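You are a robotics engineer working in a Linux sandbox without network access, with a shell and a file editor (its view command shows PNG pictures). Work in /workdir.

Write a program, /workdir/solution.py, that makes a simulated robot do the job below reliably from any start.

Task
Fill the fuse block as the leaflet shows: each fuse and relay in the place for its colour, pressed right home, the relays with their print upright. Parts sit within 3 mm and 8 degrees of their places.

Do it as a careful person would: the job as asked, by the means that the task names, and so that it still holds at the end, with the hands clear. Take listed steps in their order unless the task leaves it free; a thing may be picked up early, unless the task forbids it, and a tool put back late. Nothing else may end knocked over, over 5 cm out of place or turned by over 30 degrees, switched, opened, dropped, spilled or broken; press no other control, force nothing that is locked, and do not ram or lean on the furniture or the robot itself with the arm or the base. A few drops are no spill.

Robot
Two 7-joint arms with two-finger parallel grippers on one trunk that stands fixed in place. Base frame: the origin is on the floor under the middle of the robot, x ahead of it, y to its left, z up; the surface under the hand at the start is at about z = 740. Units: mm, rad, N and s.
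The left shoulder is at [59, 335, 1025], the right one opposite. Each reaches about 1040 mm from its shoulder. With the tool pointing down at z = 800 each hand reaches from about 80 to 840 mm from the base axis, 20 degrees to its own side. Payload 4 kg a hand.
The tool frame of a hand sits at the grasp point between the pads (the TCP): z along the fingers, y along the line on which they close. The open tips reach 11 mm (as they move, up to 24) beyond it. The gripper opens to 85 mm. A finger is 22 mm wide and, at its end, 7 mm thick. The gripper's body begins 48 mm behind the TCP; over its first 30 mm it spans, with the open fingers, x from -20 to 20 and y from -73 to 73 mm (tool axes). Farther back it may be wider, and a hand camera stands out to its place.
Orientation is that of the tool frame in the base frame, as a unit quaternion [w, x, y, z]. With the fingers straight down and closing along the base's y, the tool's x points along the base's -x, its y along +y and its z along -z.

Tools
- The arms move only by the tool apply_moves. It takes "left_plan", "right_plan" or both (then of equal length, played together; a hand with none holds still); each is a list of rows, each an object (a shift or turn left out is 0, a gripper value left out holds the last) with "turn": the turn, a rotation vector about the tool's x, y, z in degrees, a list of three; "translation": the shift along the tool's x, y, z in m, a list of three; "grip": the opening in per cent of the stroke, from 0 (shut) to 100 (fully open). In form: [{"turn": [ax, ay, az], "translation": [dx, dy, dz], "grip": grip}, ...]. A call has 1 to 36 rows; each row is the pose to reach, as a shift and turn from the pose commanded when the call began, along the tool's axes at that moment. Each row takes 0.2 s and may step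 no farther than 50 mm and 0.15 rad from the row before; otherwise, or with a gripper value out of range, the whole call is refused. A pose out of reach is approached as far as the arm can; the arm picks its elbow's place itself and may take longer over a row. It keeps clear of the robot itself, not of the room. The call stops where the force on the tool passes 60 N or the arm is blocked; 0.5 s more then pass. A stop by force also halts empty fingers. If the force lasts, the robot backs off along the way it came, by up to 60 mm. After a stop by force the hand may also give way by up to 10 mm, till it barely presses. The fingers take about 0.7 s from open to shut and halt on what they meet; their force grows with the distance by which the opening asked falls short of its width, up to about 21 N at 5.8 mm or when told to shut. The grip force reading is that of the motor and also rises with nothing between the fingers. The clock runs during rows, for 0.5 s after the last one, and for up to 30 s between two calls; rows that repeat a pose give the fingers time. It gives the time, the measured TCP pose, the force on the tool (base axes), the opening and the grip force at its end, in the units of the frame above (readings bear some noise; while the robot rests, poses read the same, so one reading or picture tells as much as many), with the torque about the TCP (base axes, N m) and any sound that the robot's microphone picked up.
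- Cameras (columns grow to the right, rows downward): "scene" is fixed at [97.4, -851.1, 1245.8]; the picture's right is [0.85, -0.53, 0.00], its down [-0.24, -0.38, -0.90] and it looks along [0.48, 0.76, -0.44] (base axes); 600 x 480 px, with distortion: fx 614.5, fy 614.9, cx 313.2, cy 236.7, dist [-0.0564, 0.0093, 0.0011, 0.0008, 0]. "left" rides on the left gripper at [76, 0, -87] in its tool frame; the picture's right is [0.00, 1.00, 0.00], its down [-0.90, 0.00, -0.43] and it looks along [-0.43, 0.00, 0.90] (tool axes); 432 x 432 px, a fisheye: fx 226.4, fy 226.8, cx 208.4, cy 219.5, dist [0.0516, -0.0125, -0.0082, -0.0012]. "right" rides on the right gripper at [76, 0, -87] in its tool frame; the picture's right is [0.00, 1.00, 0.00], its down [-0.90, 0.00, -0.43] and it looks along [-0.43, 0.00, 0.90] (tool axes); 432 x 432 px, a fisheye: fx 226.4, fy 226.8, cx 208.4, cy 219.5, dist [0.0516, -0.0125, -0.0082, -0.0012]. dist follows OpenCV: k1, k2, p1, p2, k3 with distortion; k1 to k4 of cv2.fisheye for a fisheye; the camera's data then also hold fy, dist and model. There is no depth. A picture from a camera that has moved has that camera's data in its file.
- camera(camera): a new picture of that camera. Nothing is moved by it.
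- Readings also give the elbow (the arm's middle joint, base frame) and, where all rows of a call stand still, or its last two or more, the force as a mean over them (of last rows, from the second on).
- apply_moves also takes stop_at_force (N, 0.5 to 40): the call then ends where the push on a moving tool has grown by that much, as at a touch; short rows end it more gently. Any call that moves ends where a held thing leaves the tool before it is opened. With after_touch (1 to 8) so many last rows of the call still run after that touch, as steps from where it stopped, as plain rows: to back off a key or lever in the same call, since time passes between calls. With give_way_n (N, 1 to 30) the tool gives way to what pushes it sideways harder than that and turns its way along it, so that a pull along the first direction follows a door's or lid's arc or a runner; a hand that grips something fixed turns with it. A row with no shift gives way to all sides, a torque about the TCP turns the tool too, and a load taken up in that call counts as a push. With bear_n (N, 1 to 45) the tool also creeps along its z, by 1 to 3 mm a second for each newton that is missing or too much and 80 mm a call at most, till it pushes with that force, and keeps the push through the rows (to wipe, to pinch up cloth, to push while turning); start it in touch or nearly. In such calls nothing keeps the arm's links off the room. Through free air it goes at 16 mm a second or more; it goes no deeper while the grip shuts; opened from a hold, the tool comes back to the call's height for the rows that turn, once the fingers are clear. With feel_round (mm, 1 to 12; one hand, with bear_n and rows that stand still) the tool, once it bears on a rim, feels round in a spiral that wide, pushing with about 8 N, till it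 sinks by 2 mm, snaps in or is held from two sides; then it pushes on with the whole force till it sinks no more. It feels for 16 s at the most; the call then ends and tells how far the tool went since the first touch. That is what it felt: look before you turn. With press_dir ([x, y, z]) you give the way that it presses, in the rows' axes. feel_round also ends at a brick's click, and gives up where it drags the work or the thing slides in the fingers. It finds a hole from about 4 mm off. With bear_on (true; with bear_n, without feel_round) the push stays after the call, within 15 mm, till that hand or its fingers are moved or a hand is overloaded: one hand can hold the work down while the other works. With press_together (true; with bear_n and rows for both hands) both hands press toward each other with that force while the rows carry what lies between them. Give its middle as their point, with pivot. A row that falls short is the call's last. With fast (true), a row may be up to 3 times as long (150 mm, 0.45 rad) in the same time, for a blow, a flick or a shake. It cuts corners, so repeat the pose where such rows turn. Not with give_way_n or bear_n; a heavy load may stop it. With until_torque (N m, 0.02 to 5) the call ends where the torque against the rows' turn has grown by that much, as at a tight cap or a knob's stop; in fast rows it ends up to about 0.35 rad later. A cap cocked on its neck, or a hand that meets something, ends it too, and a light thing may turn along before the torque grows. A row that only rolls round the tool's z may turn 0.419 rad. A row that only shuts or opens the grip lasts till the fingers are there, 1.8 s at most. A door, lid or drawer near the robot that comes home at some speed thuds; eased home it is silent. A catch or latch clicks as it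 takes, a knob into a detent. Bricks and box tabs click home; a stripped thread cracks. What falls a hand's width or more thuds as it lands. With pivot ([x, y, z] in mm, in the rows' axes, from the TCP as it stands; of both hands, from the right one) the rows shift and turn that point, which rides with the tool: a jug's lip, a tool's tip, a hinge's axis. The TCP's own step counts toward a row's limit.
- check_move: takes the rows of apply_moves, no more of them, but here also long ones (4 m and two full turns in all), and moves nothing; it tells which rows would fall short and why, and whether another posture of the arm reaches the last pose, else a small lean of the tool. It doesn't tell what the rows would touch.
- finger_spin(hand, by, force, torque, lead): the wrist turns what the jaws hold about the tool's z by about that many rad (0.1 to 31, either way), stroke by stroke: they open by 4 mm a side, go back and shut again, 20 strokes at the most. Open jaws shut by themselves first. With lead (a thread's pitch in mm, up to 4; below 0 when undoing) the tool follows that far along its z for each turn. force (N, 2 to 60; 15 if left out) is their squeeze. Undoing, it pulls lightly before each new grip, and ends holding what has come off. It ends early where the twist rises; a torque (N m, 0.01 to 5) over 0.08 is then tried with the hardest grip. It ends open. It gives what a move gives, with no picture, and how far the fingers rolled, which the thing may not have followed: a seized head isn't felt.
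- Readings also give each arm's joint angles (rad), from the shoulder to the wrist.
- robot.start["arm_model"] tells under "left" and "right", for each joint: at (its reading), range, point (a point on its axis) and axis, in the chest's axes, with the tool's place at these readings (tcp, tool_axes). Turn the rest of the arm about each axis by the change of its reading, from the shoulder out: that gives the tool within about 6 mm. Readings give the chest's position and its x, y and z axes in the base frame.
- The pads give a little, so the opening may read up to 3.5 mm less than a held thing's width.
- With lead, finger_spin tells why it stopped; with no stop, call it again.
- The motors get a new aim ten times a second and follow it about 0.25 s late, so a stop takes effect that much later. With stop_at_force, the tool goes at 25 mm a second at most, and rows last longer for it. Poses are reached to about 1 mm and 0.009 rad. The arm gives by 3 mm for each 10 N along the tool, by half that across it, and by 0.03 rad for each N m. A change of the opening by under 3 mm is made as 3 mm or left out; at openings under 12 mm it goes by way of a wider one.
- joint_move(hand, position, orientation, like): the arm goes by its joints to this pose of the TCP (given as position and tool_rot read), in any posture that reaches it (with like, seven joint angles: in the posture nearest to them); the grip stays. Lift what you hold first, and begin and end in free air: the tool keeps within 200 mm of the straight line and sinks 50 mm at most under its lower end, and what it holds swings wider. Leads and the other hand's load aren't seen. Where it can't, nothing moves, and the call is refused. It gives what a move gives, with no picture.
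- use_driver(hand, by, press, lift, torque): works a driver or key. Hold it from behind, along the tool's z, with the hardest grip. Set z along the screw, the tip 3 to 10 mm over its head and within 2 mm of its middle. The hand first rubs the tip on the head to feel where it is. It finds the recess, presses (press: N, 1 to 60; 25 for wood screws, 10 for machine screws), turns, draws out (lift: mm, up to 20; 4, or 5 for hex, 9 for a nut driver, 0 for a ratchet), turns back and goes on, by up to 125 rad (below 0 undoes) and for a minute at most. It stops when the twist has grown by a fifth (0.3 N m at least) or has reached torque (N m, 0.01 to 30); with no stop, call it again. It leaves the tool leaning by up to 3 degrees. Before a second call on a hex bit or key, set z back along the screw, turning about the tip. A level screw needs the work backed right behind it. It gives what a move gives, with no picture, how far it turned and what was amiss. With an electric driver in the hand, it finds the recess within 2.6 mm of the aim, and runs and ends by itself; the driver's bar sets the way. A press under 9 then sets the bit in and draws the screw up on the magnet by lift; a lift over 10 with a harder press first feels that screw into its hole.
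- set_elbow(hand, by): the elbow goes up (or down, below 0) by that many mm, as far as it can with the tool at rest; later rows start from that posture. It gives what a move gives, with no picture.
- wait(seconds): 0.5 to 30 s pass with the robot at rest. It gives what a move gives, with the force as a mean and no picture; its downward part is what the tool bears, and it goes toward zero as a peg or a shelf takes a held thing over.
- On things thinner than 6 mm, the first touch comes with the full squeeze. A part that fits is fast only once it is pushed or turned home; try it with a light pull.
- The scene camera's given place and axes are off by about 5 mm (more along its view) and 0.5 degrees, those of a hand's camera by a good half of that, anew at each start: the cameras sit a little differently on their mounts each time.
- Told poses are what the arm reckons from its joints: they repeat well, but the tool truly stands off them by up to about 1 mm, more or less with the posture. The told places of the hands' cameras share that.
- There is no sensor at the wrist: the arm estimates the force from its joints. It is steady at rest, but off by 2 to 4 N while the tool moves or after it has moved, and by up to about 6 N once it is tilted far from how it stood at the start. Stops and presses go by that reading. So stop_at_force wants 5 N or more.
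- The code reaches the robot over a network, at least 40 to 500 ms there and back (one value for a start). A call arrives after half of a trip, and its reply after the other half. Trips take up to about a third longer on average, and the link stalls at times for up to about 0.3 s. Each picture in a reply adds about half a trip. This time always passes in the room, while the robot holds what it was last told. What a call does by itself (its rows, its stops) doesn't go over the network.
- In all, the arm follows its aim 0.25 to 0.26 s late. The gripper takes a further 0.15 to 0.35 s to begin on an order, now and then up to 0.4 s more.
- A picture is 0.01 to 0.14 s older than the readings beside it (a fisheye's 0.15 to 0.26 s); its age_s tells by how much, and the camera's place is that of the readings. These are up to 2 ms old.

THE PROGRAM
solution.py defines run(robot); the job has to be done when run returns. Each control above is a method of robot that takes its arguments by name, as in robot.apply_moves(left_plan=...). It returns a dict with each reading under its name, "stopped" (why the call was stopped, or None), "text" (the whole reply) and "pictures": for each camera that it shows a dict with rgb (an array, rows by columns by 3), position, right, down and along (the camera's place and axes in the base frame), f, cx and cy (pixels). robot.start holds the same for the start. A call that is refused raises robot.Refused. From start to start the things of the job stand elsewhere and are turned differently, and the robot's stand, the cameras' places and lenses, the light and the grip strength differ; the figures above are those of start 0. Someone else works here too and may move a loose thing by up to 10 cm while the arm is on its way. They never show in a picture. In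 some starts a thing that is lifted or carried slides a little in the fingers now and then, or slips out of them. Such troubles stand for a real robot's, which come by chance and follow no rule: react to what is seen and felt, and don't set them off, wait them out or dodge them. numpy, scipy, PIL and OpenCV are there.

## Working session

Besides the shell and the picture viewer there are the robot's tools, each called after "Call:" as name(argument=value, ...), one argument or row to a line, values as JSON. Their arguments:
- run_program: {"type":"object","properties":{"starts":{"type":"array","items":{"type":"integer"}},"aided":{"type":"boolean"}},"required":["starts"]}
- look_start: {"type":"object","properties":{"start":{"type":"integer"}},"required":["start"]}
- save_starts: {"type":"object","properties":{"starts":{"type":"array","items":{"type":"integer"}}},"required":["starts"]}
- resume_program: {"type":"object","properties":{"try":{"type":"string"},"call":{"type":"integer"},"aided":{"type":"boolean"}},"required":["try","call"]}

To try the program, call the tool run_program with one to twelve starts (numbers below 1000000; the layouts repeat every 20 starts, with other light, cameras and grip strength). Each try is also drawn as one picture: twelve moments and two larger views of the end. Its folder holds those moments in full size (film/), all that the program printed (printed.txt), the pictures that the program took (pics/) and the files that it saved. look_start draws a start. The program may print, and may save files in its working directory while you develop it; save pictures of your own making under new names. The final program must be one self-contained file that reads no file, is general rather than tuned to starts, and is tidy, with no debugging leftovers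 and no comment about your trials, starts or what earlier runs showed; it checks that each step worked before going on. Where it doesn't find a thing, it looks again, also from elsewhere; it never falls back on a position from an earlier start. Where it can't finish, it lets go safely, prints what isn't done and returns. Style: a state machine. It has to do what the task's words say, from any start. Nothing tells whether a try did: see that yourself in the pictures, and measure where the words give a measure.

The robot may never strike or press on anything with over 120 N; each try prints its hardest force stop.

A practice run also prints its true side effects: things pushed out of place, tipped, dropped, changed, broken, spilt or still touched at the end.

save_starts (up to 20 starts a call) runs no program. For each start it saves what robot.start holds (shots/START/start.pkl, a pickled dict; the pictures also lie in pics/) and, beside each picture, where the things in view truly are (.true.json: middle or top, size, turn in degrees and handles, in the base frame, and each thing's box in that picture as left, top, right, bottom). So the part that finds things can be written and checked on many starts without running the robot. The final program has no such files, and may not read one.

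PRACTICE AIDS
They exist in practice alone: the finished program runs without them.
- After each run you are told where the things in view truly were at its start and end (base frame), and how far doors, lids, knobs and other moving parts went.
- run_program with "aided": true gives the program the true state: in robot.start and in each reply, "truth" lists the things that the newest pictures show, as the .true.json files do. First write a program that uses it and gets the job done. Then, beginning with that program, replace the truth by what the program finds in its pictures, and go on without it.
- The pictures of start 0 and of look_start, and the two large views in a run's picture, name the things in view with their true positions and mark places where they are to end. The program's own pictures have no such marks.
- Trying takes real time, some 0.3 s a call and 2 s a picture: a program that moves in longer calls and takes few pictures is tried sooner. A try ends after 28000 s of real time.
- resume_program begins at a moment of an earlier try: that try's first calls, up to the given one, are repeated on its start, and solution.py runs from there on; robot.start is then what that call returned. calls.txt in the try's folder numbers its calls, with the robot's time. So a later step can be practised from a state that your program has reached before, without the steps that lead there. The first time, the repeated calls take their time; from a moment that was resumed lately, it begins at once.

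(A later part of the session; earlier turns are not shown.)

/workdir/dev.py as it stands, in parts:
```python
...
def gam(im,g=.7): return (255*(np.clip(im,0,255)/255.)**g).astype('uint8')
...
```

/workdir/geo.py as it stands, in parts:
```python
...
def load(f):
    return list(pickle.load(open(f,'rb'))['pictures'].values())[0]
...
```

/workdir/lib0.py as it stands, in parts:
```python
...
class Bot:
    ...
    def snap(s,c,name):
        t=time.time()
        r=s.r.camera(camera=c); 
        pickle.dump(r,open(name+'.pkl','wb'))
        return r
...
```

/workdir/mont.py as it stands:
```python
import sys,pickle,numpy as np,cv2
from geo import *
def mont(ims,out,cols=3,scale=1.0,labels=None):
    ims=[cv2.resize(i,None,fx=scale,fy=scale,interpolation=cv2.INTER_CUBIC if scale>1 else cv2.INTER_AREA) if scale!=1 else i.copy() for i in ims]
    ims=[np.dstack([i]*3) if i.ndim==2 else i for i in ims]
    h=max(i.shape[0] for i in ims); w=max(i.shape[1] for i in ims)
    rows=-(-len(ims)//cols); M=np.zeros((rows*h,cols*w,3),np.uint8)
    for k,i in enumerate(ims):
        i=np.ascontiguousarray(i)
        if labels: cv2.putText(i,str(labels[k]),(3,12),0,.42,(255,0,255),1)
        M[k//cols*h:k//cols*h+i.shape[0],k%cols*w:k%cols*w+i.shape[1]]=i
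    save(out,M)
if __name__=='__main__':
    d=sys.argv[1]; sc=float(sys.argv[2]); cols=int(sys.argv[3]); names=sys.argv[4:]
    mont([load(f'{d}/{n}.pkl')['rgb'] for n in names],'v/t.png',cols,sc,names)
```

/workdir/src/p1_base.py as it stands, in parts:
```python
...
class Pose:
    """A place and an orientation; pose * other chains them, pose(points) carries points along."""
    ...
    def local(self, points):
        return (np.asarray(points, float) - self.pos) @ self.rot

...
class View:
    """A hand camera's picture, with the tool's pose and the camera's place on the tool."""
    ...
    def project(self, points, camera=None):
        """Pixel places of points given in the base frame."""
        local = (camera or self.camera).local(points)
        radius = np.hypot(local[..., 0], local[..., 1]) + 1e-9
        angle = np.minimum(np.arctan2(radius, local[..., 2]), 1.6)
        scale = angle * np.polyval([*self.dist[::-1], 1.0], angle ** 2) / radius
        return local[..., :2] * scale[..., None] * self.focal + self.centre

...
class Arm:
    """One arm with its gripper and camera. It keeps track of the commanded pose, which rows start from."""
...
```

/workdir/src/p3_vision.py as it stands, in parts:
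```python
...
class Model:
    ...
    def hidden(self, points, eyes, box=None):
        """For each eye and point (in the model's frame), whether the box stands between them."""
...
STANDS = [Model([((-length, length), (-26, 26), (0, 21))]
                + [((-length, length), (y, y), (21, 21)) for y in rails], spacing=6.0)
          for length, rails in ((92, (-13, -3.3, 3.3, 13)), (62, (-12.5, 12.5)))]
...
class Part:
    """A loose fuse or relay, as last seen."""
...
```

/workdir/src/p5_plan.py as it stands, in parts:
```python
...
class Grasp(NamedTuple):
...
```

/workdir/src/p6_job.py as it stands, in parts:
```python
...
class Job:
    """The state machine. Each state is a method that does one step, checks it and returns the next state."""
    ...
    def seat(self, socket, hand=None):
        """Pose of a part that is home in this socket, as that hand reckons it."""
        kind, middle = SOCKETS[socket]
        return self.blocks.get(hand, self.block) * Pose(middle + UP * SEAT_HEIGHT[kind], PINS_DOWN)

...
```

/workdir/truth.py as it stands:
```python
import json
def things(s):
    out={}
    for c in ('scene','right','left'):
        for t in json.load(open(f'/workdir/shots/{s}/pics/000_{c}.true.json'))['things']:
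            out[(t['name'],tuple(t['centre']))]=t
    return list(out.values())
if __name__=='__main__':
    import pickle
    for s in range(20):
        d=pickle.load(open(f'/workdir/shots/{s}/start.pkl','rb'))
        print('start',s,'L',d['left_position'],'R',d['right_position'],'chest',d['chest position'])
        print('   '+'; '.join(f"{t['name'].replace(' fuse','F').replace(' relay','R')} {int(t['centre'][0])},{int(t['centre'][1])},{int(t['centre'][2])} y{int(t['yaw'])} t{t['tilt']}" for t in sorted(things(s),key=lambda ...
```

Call:
run_program(
  starts=[1,5,9,19],
  aided=true,
)

```text
start 1: the program ran to its end; ended at 430 s after 246 calls; force stops 0; side effects: none; picture: runs/012_start1/film.png
truly, at the start (base frame, mm): orange fuse middle [540.0, 280.0, 765.0], turned 90.0 degrees; yellow fuse middle [454.0, 406.0, 744.0], turned 150.0 degrees; red fuse middle [501.0, 180.0, 744.0], turned 111.0 degrees; green fuse middle [522.0, 500.0, 744.0], turned 142.0 degrees; blue fuse middle [637.0, 371.0, 744.0], turned 68.0 degrees; green fuse middle [382.0, 194.0, 744.0], turned 176.0 degrees; blue fuse middle [354.0, 372.0, 744.0], turned -79.0 degrees; yellow fuse middle [380.0, 248.0, 744.0], turned 61.0 degrees; orange fuse middle [375.0, 300.0, 744.0], turned 0.0 degrees; red fuse middle [489.0, 380.0, 744.0], turned 13.0 degrees; grey relay middle [462.0, -316.0, 754.0], turned 20.0 degrees; white relay middle [352.0, -193.0, 754.0], turned -63.0 degrees; white relay middle [614.0, -304.0, 754.0], turned -38.0 degrees; grey relay middle [522.0, -217.0, 754.0], turned -39.0 degrees; relay stand middle [416.0, -251.0, 750.0], turned -61.0 degrees; fuse stand middle [440.0, 280.0, 750.0], turned -90.0 degrees
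truly, at the end (base frame, mm): orange fuse middle [540.0, 280.0, 765.0], turned 90.0 degrees; yellow fuse middle [499.0, 319.0, 744.0], turned -88.0 degrees; red fuse middle [501.0, 180.0, 744.0], turned 111.0 degrees; green fuse middle [522.0, 500.0, 744.0], turned 142.0 degrees; green fuse middle [382.0, 194.0, 744.0], turned 176.0 degrees; blue fuse middle [354.0, 372.0, 744.0], turned -79.0 degrees; orange fuse middle [375.0, 300.0, 744.0], turned 0.0 degrees; red fuse middle [488.0, 437.0, 744.0], turned 13.0 degrees; grey relay middle [462.0, -316.0, 754.0], turned 20.0 degrees; white relay middle [352.0, -193.0, 754.0], turned -63.0 degrees; grey relay middle [522.0, -217.0, 754.0], turned -39.0 degrees; relay stand middle [416.0, -251.0, 750.0], turned -61.0 degrees; fuse stand middle [440.0, 280.0, 750.0], turned -90.0 degrees; relay stand middle [540.0, -305.0, 750.0], turned -90.0 degrees; fuse stand middle [540.0, 280.0, 750.0], turned -90.0 degrees
to fill: yellow 2, yellow 8, green 0, green 10, orange 3, orange 7, red 4, red 9, blue 1, blue 11, grey 6, grey 12, white 5, white 13
pick: the fingers shut to 0.0 mm on a yellow fuse
hand_over: the left arm was stopped: stopped (left hand): the held thing left the tool; the commanded pose is now the measured one
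approach: the yellow fuse isn't where it was
Traceback (most recent call last):
  File "solution.py", line 1641, in run
    _run(rec)
    ~~~~^^^^^
  File "solution.py", line 1568, in run
    Job(robot).run()
    ~~~~~~~~~~~~~~^^
  File "solution.py", line 1163, in run
    state = state()
  File "solution.py", line 1622, in g
    if REC.time > LIMIT and name != 'finish': raise RuntimeError('dev time limit')
                                              ^^^^^^^^^^^^^^^^^^^^^^^^^^^^^^^^^^^^
RuntimeError: dev time limit

calls 246 sim 430.2 real 818 cpu 188

start 5: the program ran to its end; ended at 424 s after 220 calls; force stops 0; side effects: none; picture: runs/012_start5/film.png
truly, at the start (base frame, mm): orange fuse middle [602.0, 296.0, 744.0], turned 174.0 degrees; yellow fuse middle [308.0, 203.0, 744.0], turned 96.0 degrees; red fuse middle [535.0, 166.0, 744.0], turned 146.0 degrees; green fuse middle [293.0, 347.0, 744.0], turned -115.0 degrees; blue fuse middle [436.0, 353.0, 744.0], turned -154.0 degrees; green fuse middle [590.0, 231.0, 744.0], turned -159.0 degrees; blue fuse middle [376.0, 138.0, 744.0], turned 72.0 degrees; yellow fuse middle [408.0, 170.0, 744.0], turned -15.0 degrees; orange fuse middle [434.0, 230.0, 744.0], turned -178.0 degrees; red fuse middle [646.0, 348.0, 744.0], turned 106.0 degrees; grey relay middle [450.0, -421.0, 754.0], turned 135.0 degrees; white relay middle [315.0, -267.0, 768.0], turned 87.0 degrees; white relay middle [577.0, -302.0, 754.0], turned -73.0 degrees; grey relay middle [505.0, -218.0, 754.0], turned 87.0 degrees; fuse stand middle [490.0, 280.0, 750.0], turned -90.0 degrees; fuse stand middle [390.0, 280.0, 750.0], turned -90.0 degrees
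truly, at the end (base frame, mm): orange fuse middle [602.0, 296.0, 744.0], turned 174.0 degrees; yellow fuse middle [450.0, 36.0, 779.0], turned 90.0 degrees; red fuse middle [535.0, 166.0, 744.0], turned 146.0 degrees; green fuse middle [295.0, 292.0, 744.0], turned -115.0 degrees; blue fuse middle [436.0, 353.0, 744.0], turned -154.0 degrees; green fuse middle [590.0, 231.0, 744.0], turned -159.0 degrees; blue fuse middle [376.0, 138.0, 744.0], turned 72.0 degrees; yellow fuse middle [508.0, 67.0, 778.0], turned -90.0 degrees; orange fuse middle [434.0, 230.0, 744.0], turned -178.0 degrees; red fuse middle [646.0, 348.0, 744.0], turned 106.0 degrees; grey relay middle [450.0, -421.0, 754.0], turned 135.0 degrees; white relay middle [335.0, -185.0, 754.0], turned -21.0 degrees; white relay middle [577.0, -302.0, 754.0], turned -73.0 degrees; grey relay middle [505.0, -218.0, 754.0], turned 87.0 degrees; relay stand middle [313.0, -299.0, 750.0], turned -93.0 degrees; fuse stand middle [390.0, 280.0, 750.0], turned -90.0 degrees
to fill: yellow 2, yellow 8, green 0, green 10, orange 3, orange 7, red 4, red 9, blue 1, blue 11, grey 6, grey 12, white 5, white 13
pick: the fingers shut to 0.0 mm on a yellow fuse
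recover: the left arm was stopped: stopped in row 3 (left hand): the held thing left the tool; the commanded pose is now the measured one
pick: the fingers shut to 0.0 mm on a green fuse
Traceback (most recent call last):
  File "solution.py", line 1641, in run
    _run(rec)
    ~~~~^^^^^
  File "solution.py", line 1568, in run
    Job(robot).run()
    ~~~~~~~~~~~~~~^^
  File "solution.py", line 1163, in run
    state = state()
  File "solution.py", line 1622, in g
    if REC.time > LIMIT and name != 'finish': raise RuntimeError('dev time limit')
                                              ^^^^^^^^^^^^^^^^^^^^^^^^^^^^^^^^^^^^
RuntimeError: dev time limit

calls 220 sim 424.1 real 740 cpu 130

start 9: the program ran to its end; ended at 426 s after 231 calls; force stops 0; side effects: none; picture: runs/012_start9/film.png
truly, at the start (base frame, mm): orange fuse middle [625.0, 320.0, 765.0], turned 96.0 degrees; yellow fuse middle [447.0, 262.0, 744.0], turned 81.0 degrees; red fuse middle [701.0, 327.0, 744.0], turned -74.0 degrees; green fuse middle [458.0, 305.0, 744.0], turned -117.0 degrees; blue fuse middle [633.0, 520.0, 744.0], turned -177.0 degrees; green fuse middle [629.0, 284.0, 765.0], turned 96.0 degrees; blue fuse middle [444.0, 376.0, 744.0], turned -74.0 degrees; yellow fuse middle [448.0, 104.0, 744.0], turned 49.0 degrees; orange fuse middle [541.0, 301.0, 765.0], turned 92.0 degrees; red fuse middle [631.0, 449.0, 744.0], turned 90.0 degrees; grey relay middle [579.0, -347.0, 754.0], turned 65.0 degrees; white relay middle [436.0, -99.0, 754.0], turned -150.0 degrees; white relay middle [670.0, -264.0, 768.0], turned -33.0 degrees; grey relay middle [653.0, -145.0, 757.0], turned 15.0 degrees; relay stand middle [500.0, -133.0, 750.0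], turned -71.0 degrees; fuse stand middle [540.0, 337.0, 750.0], turned -88.0 degrees
truly, at the end (base frame, mm): orange fuse middle [625.0, 320.0, 765.0], turned 96.0 degrees; yellow fuse middle [600.0, 86.0, 779.0], turned 90.0 degrees; red fuse middle [701.0, 327.0, 744.0], turned -74.0 degrees; green fuse middle [458.0, 305.0, 744.0], turned -117.0 degrees; blue fuse middle [633.0, 520.0, 744.0], turned -177.0 degrees; green fuse middle [600.0, 148.0, 778.0], turned 90.0 degrees; blue fuse middle [444.0, 376.0, 744.0], turned -74.0 degrees; yellow fuse middle [646.0, 119.0, 789.0], turned -90.0 degrees; orange fuse middle [541.0, 301.0, 765.0], turned 92.0 degrees; red fuse middle [631.0, 449.0, 744.0], turned 90.0 degrees; grey relay middle [579.0, -347.0, 754.0], turned 65.0 degrees; white relay middle [436.0, -99.0, 754.0], turned -150.0 degrees; white relay middle [670.0, -264.0, 768.0], turned -33.0 degrees; grey relay middle [653.0, -145.0, 757.0], turned 15.0 degrees; fuse stand middle [625.0, 320.0, 750.0], turned -84.0 degrees; fuse stand middle [540.0, 337.0, 750.0], turned -88.0 degrees
to fill: yellow 2, yellow 8, green 0, green 10, orange 3, orange 7, red 4, red 9, blue 1, blue 11, grey 6, grey 12, white 5, white 13
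pressed 10.1
insert: the right arm can't travel to [601.  87. 901.]: it found no way there; nothing moved
Traceback (most recent call last):
  File "solution.py", line 1641, in run
    _run(rec)
    ~~~~^^^^^
  File "solution.py", line 1568, in run
    Job(robot).run()
    ~~~~~~~~~~~~~~^^
  File "solution.py", line 1163, in run
    state = state()
  File "solution.py", line 1622, in g
    if REC.time > LIMIT and name != 'finish': raise RuntimeError('dev time limit')
                                              ^^^^^^^^^^^^^^^^^^^^^^^^^^^^^^^^^^^^
RuntimeError: dev time limit

calls 231 sim 425.8 real 752 cpu 119

start 19: the program ran to its end; ended at 441 s after 234 calls; force stops 0; side effects: none; picture: runs/012_start19/film.png
truly, at the start (base frame, mm): orange fuse middle [691.0, 346.0, 744.0], turned 127.0 degrees; yellow fuse middle [490.0, 342.0, 744.0], turned 69.0 degrees; red fuse middle [522.0, 267.0, 744.0], turned -22.0 degrees; green fuse middle [421.0, 498.0, 744.0], turned 66.0 degrees; blue fuse middle [540.0, 452.0, 765.0], turned 90.0 degrees; green fuse middle [619.0, 250.0, 744.0], turned -105.0 degrees; blue fuse middle [374.0, 370.0, 744.0], turned 58.0 degrees; yellow fuse middle [328.0, 179.0, 744.0], turned 11.0 degrees; orange fuse middle [423.0, 232.0, 744.0], turned 154.0 degrees; red fuse middle [540.0, 416.0, 765.0], turned 90.0 degrees; grey relay middle [356.0, -196.0, 754.0], turned -99.0 degrees; white relay middle [366.0, -96.0, 754.0], turned 91.0 degrees; white relay middle [523.0, -211.0, 768.0], turned 55.0 degrees; grey relay middle [559.0, -158.0, 768.0], turned 55.0 degrees; fuse stand middle [440.0, 380.0, 750.0], turned -90.0 degrees; fuse stand middle [540.0, 380.0, 750.0], turned -90.0 degrees
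truly, at the end (base frame, mm): orange fuse middle [691.0, 346.0, 744.0], turned 127.0 degrees; yellow fuse middle [500.0, 136.0, 778.0], turned 90.0 degrees; red fuse middle [522.0, 267.0, 744.0], turned -22.0 degrees; green fuse middle [421.0, 498.0, 744.0], turned 66.0 degrees; blue fuse middle [540.0, 452.0, 765.0], turned 90.0 degrees; green fuse middle [619.0, 250.0, 744.0], turned -105.0 degrees; blue fuse middle [374.0, 370.0, 744.0], turned 58.0 degrees; yellow fuse middle [558.0, 167.0, 779.0], turned -90.0 degrees; orange fuse middle [423.0, 232.0, 744.0], turned 154.0 degrees; red fuse middle [540.0, 416.0, 765.0], turned 90.0 degrees; grey relay middle [356.0, -196.0, 754.0], turned -99.0 degrees; white relay middle [366.0, -96.0, 754.0], turned 91.0 degrees; white relay middle [523.0, -211.0, 768.0], turned 55.0 degrees; grey relay middle [559.0, -158.0, 768.0], turned 55.0 degrees; fuse stand middle [440.0, 380.0, 750.0], turned -90.0 degrees; fuse stand middle [540.0, 380.0, 750.0], turned -90.0 degrees
to fill: yellow 2, yellow 8, green 0, green 10, orange 3, orange 7, red 4, red 9, blue 1, blue 11, grey 6, grey 12, white 5, white 13
approach: the yellow fuse isn't where it was
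approach: the yellow fuse isn't where it was
Traceback (most recent call last):
  File "solution.py", line 1641, in run
    _run(rec)
    ~~~~^^^^^
  File "solution.py", line 1568, in run
    Job(robot).run()
    ~~~~~~~~~~~~~~^^
  File "solution.py", line 1163, in run
    state = state()
  File "solution.py", line 1622, in g
    if REC.time > LIMIT and name != 'finish': raise RuntimeError('dev time limit')
                                              ^^^^^^^^^^^^^^^^^^^^^^^^^^^^^^^^^^^^
RuntimeError: dev time limit

calls 234 sim 441.0 real 729 cpu 107
```

```bash
cd /workdir && grep -v "^   \[" runs/012_start1/notes.txt | head -40 | cut -c1-220; echo; sed -n '/^choose/,$p' runs/012_start9/notes.txt | head -75 | cut -c1-250
```

```text
find_block t0 n0 
calibrate t19.4 n5 
read_leaflet t32.0 n15 
calibrate t45.7 n23 
survey t74.0 n37 
choose t124.8 n87 
approach t124.8 n87 yellow s2 at [377.1 241.9 744.6] pins [ 5.  9. -1.] sc 1.98 pass left cost 2.0 op 41.0 h 61
pick t165.4 n93 yellow s2 at [377.  242.2 744.8] pins [ 5.  9. -1.] sc 2.62 pass left cost 2.0 op 41.0 h 61
hand_over t172.3 n97 yellow s2 at [377.  242.2 744.8] pins [ 5.  9. -1.] sc 2.62 held [-0.2  0.  20.8] [57. -0.  5.]
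inspect t193.4 n111 yellow s2 at [377.  242.2 744.8] pins [ 5.  9. -1.] sc 2.62 held [-0.   0.  19.5] [-0.  0. 57.]
insert t194.6 n115 yellow s2 at [377.  242.2 744.8] pins [ 5.  9. -1.] sc 2.62 held [-0.  -0.  19.7] [ 0.  0. 57.]
choose t216.9 n125 
approach t216.9 n125 yellow s8 at [459.4 402.3 744.6] pins [-9.  5. -0.] sc 2.14 pass left cost 2.3 op 41.0 h 150
pick t226.9 n131 yellow s8 at [459.2 402.4 745.3] pins [-9.  5. -1.] sc 2.44 pass left cost 2.3 op 41.0 h 150
TROUBLE the fingers shut to 0.0 mm on a yellow fuse
recover t232.6 n134 yellow s8 at [459.2 402.4 745.3] pins [-9.  5. -1.] sc 2.44
search t233.9 n135 yellow s8 at [459.2 402.4 745.3] pins [-9.  5. -1.] sc 2.44
choose t251.6 n149 
approach t251.6 n149 yellow s8 at [460.1 480.4 744.6] pins [-9.  5.  0.] sc 2.23 pass left cost 1.4 op 41.0 h 150
pick t281.6 n155 yellow s8 at [460.2 480.8 745.3] pins [-9.  5. -1.] sc 2.67 pass left cost 1.4 op 41.0 h 150
hand_over t288.4 n159 yellow s8 at [460.2 480.8 745.3] pins [-9.  5. -1.] sc 2.67 held [-6.5  0.  19.4] [57. -0.  4.]
TROUBLE the left arm was stopped: stopped (left hand): the held thing left the tool; the commanded pose is now the measured one
recover t298.2 n163 yellow s8 at [460.2 480.8 745.3] pins [-9.  5. -1.] sc 2.67 held [-6.5  0.  19.4] [57. -0.  4.]
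search t299.6 n164 yellow s8 at [460.2 480.8 745.3] pins [-9.  5. -1.] sc 2.67
choose t321.8 n180 
approach t321.8 n180 yellow s8 at [497.3 287.2 744.9] pins [  1. -10.  -1.] sc 2.35 drag left cost 16.6 op 0.0 h 3
drag t354.0 n184 yellow s8 at [497.5 287.3 745.5] pins [  1. -10.  -1.] sc 2.12 drag left cost 16.6 op 0.0 h 3
choose t365.9 n189 
approach t365.9 n189 yellow s8 at [497.5 415.3 745.5] pins [  1. -10.  -1.] sc 2.12 pass left cost 1.3 op 41.0 h -87
TROUBLE the yellow fuse isn't where it was
recover t375.3 n195 yellow s8 at [497.5 415.3 745.5] pins [  1. -10.  -1.] sc 2.12
survey t378.0 n196 yellow s8 at [497.5 415.3 745.5] pins [  1. -10.  -1.] sc 2.12
Traceback (most recent call last):
  File "solution.py", line 1641, in run
    _run(rec)
    ~~~~^^^^^
  File "solution.py", line 1568, in run
    Job(robot).run()
    ~~~~~~~~~~~~~~^^
  File "solution.py", line 1163, in run

choose t132.4 n87 
approach t132.4 n87 yellow s8 at [443.6  98.8 745.1] pins [ 6.  8. -1.] sc 1.71 pass right cost 1.4 op 41.0 h 50
   [88] apply r 2 t 163.5 p [429.9, -400.3, 900.6] F [0.4, 0.1, -2.0] op 85.1 q [-0.21, 0.35, -0.02, 1.96, 0.01, 0.84, 0.18] 
   [89] joint r 0 t 167.0 p [412.0, 61.8, 900.1] F [0.7, -0.9, -0.9] op 85.1 q [0.83, 0.64, -0.01, 1.44, 0.01, 1.06, 0.03] 
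   [90] apply r 3 t 168.7 p [412.2, 61.8, 823.6] F [-0.4, -0.2, -1.5] op 40.8 q [0.83, 0.75, -0.02, 1.51, 0.01, 0.89, 0.02] 
   [91] camera right
   [92] apply r 3 t 170.1 p [447.6, 104.0, 815.2] F [-0.4, 0.5, -0.3] op 40.8 q [0.83, 0.87, -0.02, 1.28, 0.01, 1.0, 0.02] 
   [93] camera right
pick t170.1 n93 yellow s8 at [444.2  99.7 745.9] pins [ 7.  7. -1.] sc 2.62 pass right cost 1.4 op 41.0 h 48
   [94] apply r 2 t 171.5 p [447.8, 104.3, 811.7] F [-0.1, -0.4, 0.1] op 40.8 q [0.83, 0.87, -0.01, 1.29, 0.01, 0.99, 0.0] 
   [95] apply r 12 stop_at_force t 174.5 p [448.5, 104.3, 765.8] F [0.0, -1.2, 0.0] op 40.8 q [0.84, 0.94, 0.01, 1.31, -0.02, 0.9, 0.02] 
   [96] apply r 1 t 175.7 p [448.6, 104.3, 766.1] F [-0.5, -1.6, -1.3] op 29.1 q [0.84, 0.93, 0.01, 1.32, -0.02, 0.88, 0.02] 
   [97] apply r 4 t 177.1 p [447.9, 104.0, 811.5] F [0.1, -0.2, 0.5] op 29.1 q [0.84, 0.87, 0.01, 1.29, -0.01, 0.98, 0.02] 
hand_over t177.1 n97 yellow s8 at [444.2  99.7 745.9] pins [ 7.  7. -1.] sc 2.62 held [-6.2 -0.  19.9] [57. -0.  5.]
   [98] apply l 2 t 178.0 p [426.6, 519.9, 901.0] F [1.2, -0.2, -2.2] op 85.1 q [-0.47, 0.41, 0.02, 1.84, -0.01, 0.88, 0.48] 
   [99] joint l 0 t 182.1 p [487.8, 220.1, 900.8] F [1.1, 1.6, -2.6] op 85.1 q [-0.45, 1.14, -0.02, 1.72, -1.14, 1.68, 1.3] 
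   [100] apply l 3 t 183.3 p [487.9, 219.9, 850.7] F [2.1, 3.0, -3.1] op 22.4 q [-0.45, 1.25, -0.02, 1.66, -1.13, 1.65, 1.35] 
   [101] apply r 4 t 184.7 p [448.0, 104.3, 901.3] F [1.8, 0.5, -1.3] op 29.1 q [0.84, 0.76, 0.01, 1.19, -0.01, 1.19, 0.01] 
   [102] joint r 0 t 191.9 p [488.0, 24.1, 901.2] F [1.3, -0.2, -1.7] op 29.1 q [0.71, 0.7, 0.04, 1.32, -0.03, 1.12, -2.23] 
   [103] apply r 2 t 192.9 p [488.3, 24.3, 870.4] F [1.4, 0.3, -0.8] op 29.1 q [0.71, 0.73, 0.04, 1.36, -0.04, 1.05, -2.23] 
   [104] apply l 4 t 194.4 p [487.7, 104.6, 850.9] F [0.4, 2.8, -3.7] op 22.4 q [-0.28, 1.24, -0.12, 1.78, -1.32, 1.49, 1.43] 
   [105] camera left
   [106] camera right
   [107] apply l 2 t 196.0 p [488.2, 76.9, 851.4] F [1.2, 2.2, -2.5] op 22.4 q [-0.23, 1.21, -0.13, 1.82, -1.38, 1.43, 1.44] 
   [108] apply l 7 stop_at_force t 198.0 p [488.0, 50.8, 850.5] F [1.4, 1.6, -2.9] op 22.4 q [-0.19, 1.22, -0.16, 1.83, -1.42, 1.39, 1.45] 
   [109] apply l 1 t 199.2 p [488.1, 50.9, 850.2] F [2.0, 2.9, -2.9] op 8.8 q [-0.19, 1.22, -0.16, 1.83, -1.42, 1.39, 1.45] 
   [110] apply r 1 t 200.3 p [488.2, 23.9, 870.6] F [0.9, 0.5, 1.8] op 38.1 q [0.72, 0.74, 0.04, 1.35, -0.03, 1.06, -2.23] 
   [111] apply r 3 t 201.5 p [489.2, 24.4, 906.1] F [1.5, 0.6, 1.2] op 38.1 q [0.7, 0.7, 0.02, 1.3, -0.01, 1.15, -2.24] 
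inspect t201.5 n111 yellow s8 at [444.2  99.7 745.9] pins [ 7.  7. -1.] sc 2.62 held [ 0.1  0.  19.4] [-0. -0. 57.]
   [112] camera right
   [113] apply r 3 t 202.8 p [488.6, -16.0, 881.2] F [0.1, -0.2, -1.0] op 38.1 q [0.64, 0.67, 0.02, 1.45, -0.02, 1.02, -2.18] 
   [114] camera right
   [115] camera left
insert t202.8 n115 yellow s8 at [444.2  99.7 745.9] pins [ 7.  7. -1.] sc 2.62 held [ 2.5  0.  17.9] [-2. -0. 57.]
   [116] apply r 10 t 206.2 p [499.2, -360.0, 899.5] F [1.1, -0.3, 0.8] op 38.1 q [-0.03, 0.47, 0.06, 1.76, -0.04, 0.92, -1.46] 
   [117] apply l 3 t 207.4 p [488.1, 51.0, 900.5] F [1.7, 2.8, -4.1] op 8.8 q [-0.2, 1.1, -0.18, 1.88, -1.43, 1.39, 1.38] 
   [118] joint l 0 t 214.1 p [653.3, 117.5, 900.2] F [-0.4, -1.0, -0.8] op 8.8 q [0.35, 0.85, 0.01, 1.02, 0.01, 1.23, -0.35] 
   [119] apply l 3 t 215.3 p [654.2, 117.1, 845.4] F [-0.2, -0.8, -1.4] op 8.8 q [0.35, 0.9, 0.01, 1.09, 0.01, 1.1, -0.35] 
   [120] camera left
   [121] apply l 5 t 217.6 p [658.9, 118.1, 823.0] F [-1.8, -0.2, -1.2] op 8.8 q [0.29, 1.43, -0.02, 0.04, -0.08, 1.98, -0.32] 
   [122] apply l 3 bear_n t 231.6 p [653.4, 119.6, 813.3] F [-0.2, -0.7, -1.2] op 8.8 q [0.28, 1.32, -0.04, 0.32, -0.08, 1.81, -0.28] stopped in row 3 (left hand): it sank and bears again, or is held from two sides; the commanded pose is now the meas
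   [123] apply l 1 t 233.0 p [653.4, 119.6, 812.5] F [0.5, -0.2, -1.2] op 17.6 q [0.28, 1.32, -0.04, 0.32, -0.08, 1.8, -0.28] 
   [124] apply l 4 t 234.4 p [652.7, 118.9, 868.4] F [-1.3, -0.4, 0.1] op 17.6 q [0.28, 1.33, -0.04, 0.13, -0.09, 1.99, -0.3] 
   [125] camera left
press t234.4 n125 yellow s8 at [444.2  99.7 745.9] pins [ 7.  7. -1.] sc 2.62
   [126] apply l 6 t 236.5 p [657.1, 117.4, 843.5] F [0.7, 0.2, -1.1] op 0.0 q [0.34, 0.95, 0.01, 1.0, -0.01, 1.19, -0.34] 
   [127] apply l 7 stop_at_force t 238.2 p [658.2, 116.3, 830.5] F [-1.1, 0.6, 0.8] op 0.0 q [0.34, 0.96, 0.01, 1.01, -0.01, 1.16, -0.34] stopped in row 6 (left hand): the force on the tool changed by as much as was asked; the commanded pose now lies
   [128] apply l 3 bear_n t 239.4 p [659.4, 114.1, 829.4] F [-4.2, -0.6, 21.8] op 0.0 q [0.34, 0.97, 0.0, 1.01, -0.01, 1.15, -0.34] 
   [129] apply l 4 t 240.8 p [657.2, 117.4, 873.1] F [0.3, -1.4, -0.9] op 0.0 q [0.34, 0.92, 0.01, 0.97, -0.01, 1.25, -0.34] 
   [130] apply l 2 t 241.8 p [657.7, 116.1, 889.6] F [1.2, -0.6, -0.6] op 0.0 q [0.35, 0.91, 0.01, 0.93, -0.01, 1.3, -0.34] 
choose t241.8 n130 
approach t241.8 n130 yellow s2 at [445.5 255.6 744.9] pins [ 2. 10. -0.] sc 1.97 pass left cost 1.3 op 41.0 h 81
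   [131] apply l 2 t 242.8 p [658.2, 116.1, 899.9] F [0.5, -1.4, -1.0] op 0.0 q [0.35, 0.9, 0.01, 0.91, -0.01, 1.33, -0.34] 
   [132] joint l 0 t 247.6 p [437.5, 207.1, 900.6] F [1.1, 0.9, -0.1] op 0.0 q [0.34, 0.38, 0.03, 1.9, -0.02, 0.86, -1.71] 
   [133] apply l 3 t 248.7 p [437.9, 207.1, 822.9] F [-1.2, -0.8, -0.4] op 41.3 q [0.34, 0.53, 0.04, 1.98, -0.03, 0.63, -1.7] 
   [134] camera left
   [135] apply l 3 t 250.2 p [446.5, 261.3, 814.7] F [0.6, -1.4, -1.5] op 41.3 q [0.18, 0.54, 0.01, 2.0, -0.01, 0.59, -1.58] 
   [136] camera left
pick t250.2 n136 yellow s2 at [444.9 255.3 745.2] pins [ 2. 10. -1.] sc 2.56 pass left cost 1.3 op 41.0 h 81
   [137] apply l 2 t 251.6 p [446.2, 261.2, 810.5] F [0.7, -0.1, -1.0] op 41.3 q [0.18, 0.55, 0.01, 2.01, -0.01, 0.58, -1.57] 
   [138] apply l 12 stop_at_force t 254.6 p [445.8, 261.4, 765.5] F [-1.5, -0.4, -0.8] op 41.3 q [0.18, 0.65, 0.01, 2.04, -0.02, 0.45, -1.57] 
   [139] apply l 1 t 255.8 p [445.7, 261.4, 765.4] F [-1.6, -0.4, -0.7] op 29.1 q [0.18, 0.65, 0.01, 2.04, -0.02, 0.45, -1.57] 
   [140] apply l 4 t 257.1 p [446.1, 261.2, 811.1] F [0.9, 0.5, -2.1] op 29.1 q [0.19, 0.55, 0.02, 2.01, -0.02, 0.58, -1.56] 
hand_over t257.1 n140 yellow s2 at [444.9 255.3 745.2] pins [ 2. 10. -1.] sc 2.56 held [-6.2  0.  20.3] [57.  0.  3.]
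   [141] joint r 0 t 266.1 p [489.2, -160.1, 901.0] F [0.6, -5.2, -3.1] op 38.1 q [-0.32, 1.13, -0.01, 1.78, -1.26, 1.64, 1.35] 
   [142] apply r 3 t 267.2 p [489.2, -160.0, 850.3] F [0.1, -4.3, -2.7] op 22.1 q [-0.33, 1.25, -0.01, 1.72, -1.25, 1.62, 1.4] 
   [143] apply l 9 t 269.6 p [487.8, 36.3, 870.7] F [-1.2, 2.1, -0.9] op 29.1 q [0.64, 0.66, 0.06, 1.5, -0.04, 0.98, -2.14] 
   [144] apply r 4 t 271.1 p [488.4, -44.2, 850.7] F [1.1, -5.8, -3.6] op 22.1 q [-0.14, 1.25, -0.12, 1.8, -1.45, 1.47, 1.46] 
   [145] camera right
   [146] camera left
   [147] apply r 2 t 272.8 p [488.0, -15.4, 852.6] F [0.5, -4.3, -4.0] op 22.1 q [-0.08, 1.19, -0.13, 1.83, -1.51, 1.39, 1.44] 
   [148] apply r 7 stop_at_force t 274.8 p [487.9, 10.9, 850.7] F [0.7, -5.5, -3.1] op 22.1 q [-0.04, 1.19, -0.15, 1.83, -1.56, 1.35, 1.45] 
   [149] apply r 1 t 276.2 p [487.8, 10.8, 850.8] F [0.9, -4.9, -2.4] op 8.8 q [-0.04, 1.19, -0.15, 1.83, -1.56, 1.35, 1.45] 
   [150] apply l 1 t 277.3 p [487.9, 36.3, 870.8] F [-1.2, 1.5, -1.9] op 38.1 q [0.64, 0.66, 0.06, 1.5, -0.04, 0.98, -2.14] 
   [151] apply l 3 t 278.5 p [488.4, 36.1, 906.2] F [0.7, 0.1, -0.9] op 38.1 q [0.64, 0.62, 0.07, 1.46, -0.04, 1.07, -2.14] 
```

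```bash
cd /workdir && cat >> dev.py <<'E'
def unplain(x,arms=None):
    if isinstance(x,tuple) and x and isinstance(x[0],str):
        if x[0]=='Pose': return Pose(x[1],x[2])
        if x[0]=='Part': return Part(x[1],unplain(x[2]),x[3])
        if x[0]=='Stand': return STANDS[x[1]]
        if x[0]=='Arm': return arms[x[1]] if arms else x[1]
        if x[0]=='Grasp': return Grasp(*[unplain(v) for v in x[1:]])
    if isinstance(x,list) and x and isinstance(x[0],str) and x[0] in 'LT':
        y=[unplain(v,arms) for v in x[1:]]; return y if x[0]=='L' else tuple(y)
    if isinstance(x,dict): return {k:unplain(v,arms) for k,v in x.items()}
    return x
class Run:
    """a recorded try: views by call number, job state at any call"""
    def __init__(s,f):
        s.f=f if '/' in f else '/workdir/runs/'+f
        s.log=pickle.load(open(s.f+'/log.pkl','rb')); s.states=pickle.load(open(s.f+'/states.pkl','rb'))
        files=[x for x in glob.glob(f'{s.f}/pics/*.png') if not os.path.basename(x).startswith('000_')]
        files.sort(key=lambda x:int(os.path.basename(x).split('_')[0]))
        s.files=dict(zip([n for n,l in enumerate(s.log) if l[0]=='camera'],files))
    def readings(s,n):
        R=dict(s.log[0][2])
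        for name,kw,r in s.log[1:n+1]:
            if name!='camera': R.update(r)
        return R
    def state(s,n): return [x for x in s.states if x[1]<n][-1]
    def job(s,n):
        class Rb: pass
        r=Rb(); r.start=s.readings(n); j=Job(r); snap=s.state(n)[2]
        for k,v in snap.items():
            if k!='arms': setattr(j,k,unplain(v,j.arms))
        for h,(m,aim,t,fr) in snap['arms'].items(): a=j.arms[h]; a.mount_error,a.table,a.front=m,t,fr
        if j.part is not None:
            for i,p in enumerate(j.parts):
                if p.colour==j.part.colour and np.allclose(p.pose.pos,j.part.pose.pos): j.part=p
        return j
    def view(s,n,j=None):
        j=j or s.job(n); name,kw,r=s.log[n]; c=kw['camera']
        p=dict(r['pictures'][c],rgb=np.array(Image.open(s.files[n]).convert('RGB')))
        a=Arm(None,c,s.readings(n)); a.mount_error=j.arms[c].mount_error
        v=View(p,a); v.truth=r.get('truth'); v.call=n; return v
def zoom(v,point,r=45,k=4,parts=(),mask=False):
    c=np.round(v.project(point)).astype(int); rgb=v.rgb.copy()
    if mask: rgb[...,2][v.clear==0]=np.minimum(rgb[...,2][v.clear==0].astype(int)+60,255)
    im=cv2.resize(gam(cv2.getRectSubPix(rgb,(2*r+1,2*r+1),tuple(map(float,c))),.6),None,fx=k,fy=k,interpolation=cv2.INTER_CUBIC)
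    for (model,pose),col in zip(parts,((255,0,255),(0,255,255),(0,255,0))):
        vis=~model.hidden(model.points,pose.local(v.camera.pos)[None])[0]
        for p in v.project(pose(model.points[vis])): cv2.circle(im,tuple(np.round(((p-(c-r)+.5)*k-.5)).astype(int)),1,col,-1)
    return im
E
cat > t15.py <<'E'
from dev import *
R=Run('012_start9'); ims=[];lab=[]
for n in (105,106,112,114,115,120,125,145):
    j=R.job(n); v=R.view(n,j); pose=j.holder.pose*j.held if j.holder and n!=125 else j.seat(8)
    ims.append(zoom(v,pose.pos,50,4,[(j.part.model,pose)],mask=True)); lab.append(n)
    print(n,pose.pos+6.2*pose.rot[:,2],[(t['centre'],t['yaw'],t['tilt']) for t in v.truth if 'yellow' in t['name']])
mont(ims,'v/t.png',4,1,lab)
E
python3 t15.py
```

```text
105 [488.33  23.68 850.36] [([447.0, 262.0, 744.0], 81.0, 87), ([488.0, 25.0, 849.0], -85.0, 87)]
106 [488.33  23.68 850.36] [([447.0, 262.0, 744.0], 81.0, 87), ([489.0, 25.0, 849.0], -85.0, 87)]
112 [488.32  25.24 849.41] [([447.0, 262.0, 744.0], 81.0, 87), ([488.0, 25.0, 850.0], -88.0, 87)]
114 [488.32  25.24 849.41] [([447.0, 262.0, 744.0], 81.0, 87), ([488.0, 25.0, 850.0], -89.0, 87)]
115 [488.32  25.24 849.41] [([447.0, 262.0, 744.0], 81.0, 87), ([488.0, 25.0, 850.0], -89.0, 87)]
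120 [657.57 117.   821.41] [([447.0, 262.0, 744.0], 81.0, 87), ([655.0, 117.0, 820.0], -90.0, 3)]
125 [657.19 117.66 778.65] [([447.0, 262.0, 744.0], 81.0, 87), ([646.0, 118.0, 789.0], -90.0, 16)]
145 [487.84  36.44 849.92] [([488.0, 37.0, 849.0], 91.0, 87), ([646.0, 119.0, 789.0], -90.0, 17)]
```

View /workdir/v/t.png

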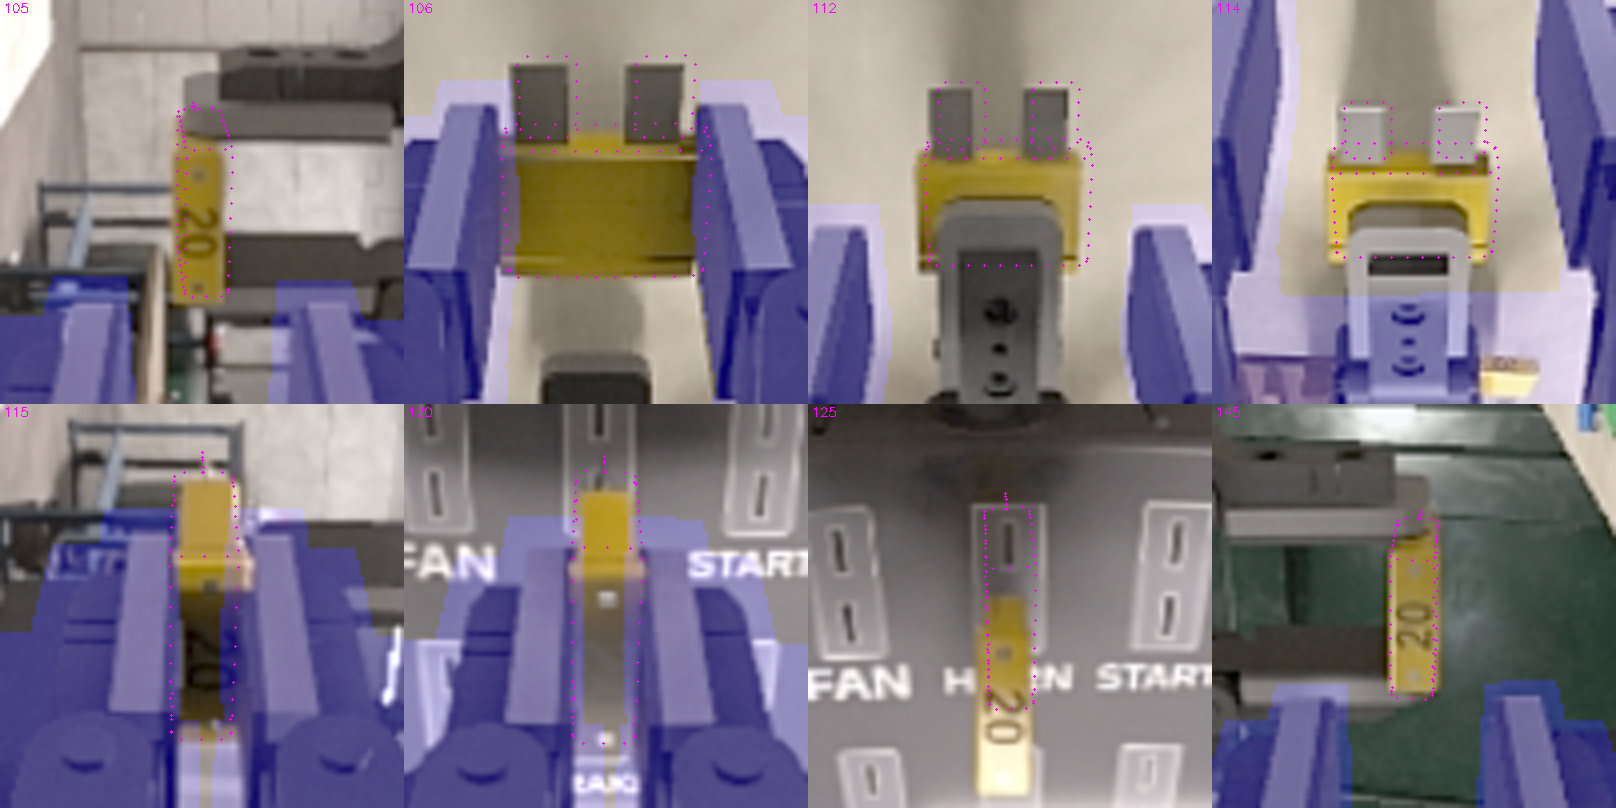

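```bash
cd /workdir && for s in 1 5 9 19; do echo == $s; grep -B1 -A0 "bear_n" runs/012_start$s/notes.txt | sed 's/q \[[^]]*\]//; s/stopped in row [0-9]* ([a-z]* hand): //; s/the commanded pose is.*meas[a-z]* *[one]*//' | cut -c1-260; done; grep -A8 "^drag" runs/012_start1/notes.txt | cut -c1-200;  grep -B6 -A3 "REFUSED" runs/012_start9/notes.txt | cut -c1-200; grep -v "^   \[" runs/012_start19/notes.txt | cut -c1-170 | sed -n '6,32p'
```

```text
== 1
   [121] apply r 3 t 209.6 p [499.0, 37.6, 820.0] F [-0.1, 2.1, -0.3] op 8.8  
   [122] apply r 3 bear_n t 214.4 p [499.5, 36.4, 804.3] F [-0.4, 1.1, -0.4] op 8.8  it sank and bears again, or is held from two sides;  the right tool went since the first touch=[-0.1, -1.3, -13.7] heard=snap
--
   [186] apply l 11 stop_at_force t 359.3 p [497.5, 287.0, 771.8] F [-0.3, 0.4, 3.5] op 0.0  the force on the tool changed by as much as was asked; the commanded pose now lies on the row's lin
   [187] apply l 19 bear_n t 363.6 p [498.1, 415.2, 765.0] F [0.5, -3.3, 7.8] op 0.0  
== 5
   [144] apply r 3 t 276.1 p [451.2, 35.6, 819.3] F [0.7, 0.8, 0.4] op 8.8  
   [145] apply r 3 bear_n t 279.5 p [451.4, 36.9, 804.8] F [1.0, -0.5, 1.5] op 8.8  it sank and bears again, or is held from two sides;  the right tool went since the first touch=[-0.3, 1.0, -9.0] heard=snap
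--
   [155] apply l 11 stop_at_force t 295.3 p [413.9, 169.5, 771.6] F [-0.4, -0.1, 2.7] op 0.0  the force on the tool changed by as much as was asked; the commanded pose now lies on the row's lin
   [156] apply l 5 bear_n t 296.9 p [429.9, 168.9, 772.0] F [-2.9, -1.3, 7.1] op 0.0  
--
   [190] apply r 3 t 372.5 p [509.1, 66.7, 818.9] F [0.5, 1.4, 1.8] op 8.8  
   [191] apply r 3 bear_n t 375.9 p [509.7, 67.8, 804.8] F [1.1, 0.3, 1.9] op 8.8  it sank and bears again, or is held from two sides;  the right tool went since the first touch=[-0.8, 0.9, -9.8] heard=snap
== 9
   [121] apply l 5 t 217.6 p [658.9, 118.1, 823.0] F [-1.8, -0.2, -1.2] op 8.8  
   [122] apply l 3 bear_n t 231.6 p [653.4, 119.6, 813.3] F [-0.2, -0.7, -1.2] op 8.8  it sank and bears again, or is held from two sides;  the left tool went since the first touch=[-1.7, 1.8, -0.5]
--
   [127] apply l 7 stop_at_force t 238.2 p [658.2, 116.3, 830.5] F [-1.1, 0.6, 0.8] op 0.0  the force on the tool changed by as much as was asked; the commanded pose now lies on the row's line
   [128] apply l 3 bear_n t 239.4 p [659.4, 114.1, 829.4] F [-4.2, -0.6, 21.8] op 0.0  
--
   [210] apply r 3 t 389.9 p [602.6, 87.1, 824.4] F [0.6, -0.6, 0.2] op 8.8  
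   [211] apply r 3 bear_n t 393.4 p [601.0, 86.6, 805.5] F [1.0, -0.2, 0.5] op 8.8  it sank and bears again, or is held from two sides;  the right tool went since the first touch=[-0.9, 0.6, -10.9] heard=snap
--
   [227] apply l 3 t 419.4 p [599.8, 148.1, 820.3] F [1.7, 0.6, 0.3] op 8.8  
   [228] apply l 3 bear_n t 423.2 p [599.0, 148.5, 802.8] F [-0.7, -0.8, -0.3] op 8.8  it sank and bears again, or is held from two sides;  the left tool went since the first touch=[-0.4, 0.2, -12.8] heard=snap
== 19
   [119] apply l 3 t 221.9 p [557.0, 166.7, 818.9] F [0.9, -0.1, -0.1] op 8.8  
   [120] apply l 3 bear_n t 225.1 p [557.2, 166.9, 804.4] F [0.4, 0.8, -1.1] op 8.8  it sank and bears again, or is held from two sides;  the left tool went since the first touch=[0.8, 0.0, -10.6] heard=snap
--
   [131] apply l 11 stop_at_force t 241.6 p [487.5, 335.8, 771.5] F [0.5, 1.8, 1.6] op 0.0  the force on the tool changed by as much as was asked; the commanded pose now lies on the row's lin
   [132] apply l 24 bear_n t 247.1 p [487.9, 502.6, 763.8] F [-0.1, -2.6, 7.7] op 0.0  
--
   [163] apply l 11 stop_at_force t 304.3 p [491.9, 411.9, 771.6] F [0.3, 2.5, 1.0] op 0.0  the force on the tool changed by as much as was asked; the commanded pose now lies on the row's lin
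   [164] apply l 14 bear_n t 307.8 p [491.6, 499.4, 764.7] F [-0.5, -0.8, 7.5] op 0.0  
--
   [195] apply l 11 stop_at_force t 365.1 p [495.7, 472.8, 771.5] F [0.4, 1.4, -0.7] op 0.0  the force on the tool changed by as much as was asked; the commanded pose now lies on the row's lin
   [196] apply l 7 bear_n t 367.1 p [497.4, 504.0, 771.2] F [-0.4, -0.7, 7.9] op 0.0  
--
   [230] apply r 3 t 433.6 p [500.0, 136.6, 822.0] F [-1.2, 0.1, -1.2] op 8.8  
   [231] apply r 3 bear_n t 437.9 p [500.0, 136.5, 804.6] F [0.3, 1.6, 1.5] op 8.8  it sank and bears again, or is held from two sides;  the right tool went since the first touch=[-0.5, 0.1, -12.8] heard=snap
drag t354.0 n184 yellow s8 at [497.5 287.3 745.5] pins [  1. -10.  -1.] sc 2.12 drag left cost 16.6 op 0.0 h 3
   [185] apply l 2 t 356.2 p [497.5, 287.7, 809.1] F [-0.8, 0.0, 2.8] op 0.0 q [0.12, 0.62, 0.03, 1.85, -0.02, 0.67, -0.13] 
   [186] apply l 11 stop_at_force t 359.3 p [497.5, 287.0, 771.8] F [-0.3, 0.4, 3.5] op 0.0 q [0.11, 0.7, 0.03, 1.88, -0.03, 0.57, -0.13] stopped in row 11 (left hand): the force on the tool changed b
   [187] apply l 19 bear_n t 363.6 p [498.1, 415.2, 765.0] F [0.5, -3.3, 7.8] op 0.0 q [-0.2, 0.72, -0.01, 1.85, 0.01, 0.56, 0.13] 
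   [188] apply l 4 t 365.0 p [497.5, 415.5, 817.7] F [0.7, 0.0, -1.6] op 0.0 q [-0.2, 0.62, -0.01, 1.83, 0.01, 0.7, 0.13] 
   [189] apply l 2 t 365.9 p [497.6, 414.7, 826.8] F [0.3, 0.4, 1.0] op 0.0 q [-0.2, 0.6, -0.01, 1.82, 0.01, 0.72, 0.13] 
choose t365.9 n189 
approach t365.9 n189 yellow s8 at [497.5 415.3 745.5] pins [  1. -10.  -1.] sc 2.12 pass left cost 1.3 op 41.0 h -87
   [190] apply l 3 t 367.2 p [497.5, 414.8, 900.4] F [2.2, 0.8, 0.2] op 0.0 q [-0.2, 0.48, -0.01, 1.73, 0.01, 0.93, 0.14] 
   [153] apply l 3 t 279.8 p [487.8, 76.3, 880.9] F [-0.6, -0.6, -2.8] op 38.1 q [0.58, 0.61, 0.07, 1.57, -0.05, 0.96, -2.07] 
   [154] camera left
   [155] camera right
insert t279.8 n155 yellow s2 at [444.9 255.3 745.2] pins [ 2. 10. -1.] sc 2.56 held [-0.3  0.  19.2] [-0.  0. 57.]
   [156] apply l 10 t 283.1 p [497.0, 420.4, 899.2] F [1.3, 0.6, -0.1] op 38.1 q [-0.13, 0.48, 0.11, 1.74, -0.07, 0.93, -1.31] 
   [157] apply r 3 t 284.2 p [487.8, 10.1, 901.0] F [-0.7, -3.8, -2.6] op 8.8 q [-0.03, 1.07, -0.15, 1.88, -1.56, 1.36, 1.37] 
   [158] REFUSED joint_move it found no way there; nothing moved
TROUBLE the right arm can't travel to [601.  87. 901.]: it found no way there; nothing moved
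recover t284.2 n158 yellow s2 at [444.9 255.3 745.2] pins [ 2. 10. -1.] sc 2.56 held [-0.3  0.  19.2] [-0.  0. 57.]
lay_down t284.2 n158 yellow s2 at [444.9 255.3 745.2] pins [ 2. 10. -1.] sc 2.56 held [-0.3  0.  19.2] [-0.  0. 57.]
choose t139.5 n87 
approach t139.5 n87 yellow s8 at [322.3 177.2 744.8] pins [10.  2. -1.] sc 2.13 pass right cost 1.3 op 41.0 h 11
pick t175.3 n91 yellow s8 at [323.3 178.3 744.6] pins [10.  2. -1.] sc 2.71 pass right cost 1.3 op 41.0 h 10
hand_over t182.8 n95 yellow s8 at [323.3 178.3 744.6] pins [10.  2. -1.] sc 2.71 held [-6.  -0.  19.7] [57.  0.  5.]
inspect t206.0 n109 yellow s8 at [323.3 178.3 744.6] pins [10.  2. -1.] sc 2.71 held [ 0.  -0.  19.1] [ 0.  0. 57.]
insert t207.5 n113 yellow s8 at [323.3 178.3 744.6] pins [10.  2. -1.] sc 2.71 held [ 0.6 -0.  19. ] [ 1.  0. 57.]
choose t227.9 n123 
approach t227.9 n123 yellow s2 at [487.1 335.7 744.5] pins [ 4.  9. -1.] sc 2.09 drag left cost 14.1 op 0.0 h -21
drag t236.2 n129 yellow s2 at [487.3 335.9 744.5] pins [4. 9. 0.] sc 2.61 drag left cost 14.1 op 0.0 h -21
choose t249.6 n134 
approach t249.6 n134 yellow s2 at [487.3 503.9 744.5] pins [4. 9. 0.] sc 2.61 pass left cost 1.3 op 41.0 h 69
TROUBLE the yellow fuse isn't where it was
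recover t259.4 n140 yellow s2 at [487.3 503.9 744.5] pins [4. 9. 0.] sc 2.61
search t262.2 n141 yellow s2 at [487.3 503.9 744.5] pins [4. 9. 0.] sc 2.61
choose t277.9 n155 
approach t277.9 n155 yellow s2 at [491.2 411.2 744.6] pins [ 4.  9. -1.] sc 2.34 drag left cost 13.1 op 0.0 h -21
drag t298.9 n161 yellow s2 at [491.7 411.5 744.5] pins [4. 9. 0.] sc 2.57 drag left cost 13.1 op 0.0 h -22
choose t310.4 n166 
approach t310.4 n166 yellow s2 at [491.7 499.5 744.5] pins [4. 9. 0.] sc 2.57 pass left cost 1.3 op 41.0 h 68
TROUBLE the yellow fuse isn't where it was
recover t320.2 n172 yellow s2 at [491.7 499.5 744.5] pins [4. 9. 0.] sc 2.57
search t323.1 n173 yellow s2 at [491.7 499.5 744.5] pins [4. 9. 0.] sc 2.57
choose t338.9 n187 
approach t338.9 n187 yellow s2 at [495.3 472.3 744.7] pins [ 4.  9. -1.] sc 2.35 drag left cost 12.4 op 0.0 h -22
drag t359.6 n193 yellow s2 at [495.7 472.6 744.4] pins [4. 9. 0.] sc 2.56 drag left cost 12.4 op 0.0 h -22
choose t368.6 n197 
approach t368.6 n197 yellow s2 at [495.7 504.6 744.4] pins [4. 9. 0.] sc 2.56 pass left cost 1.3 op 41.0 h 68
```

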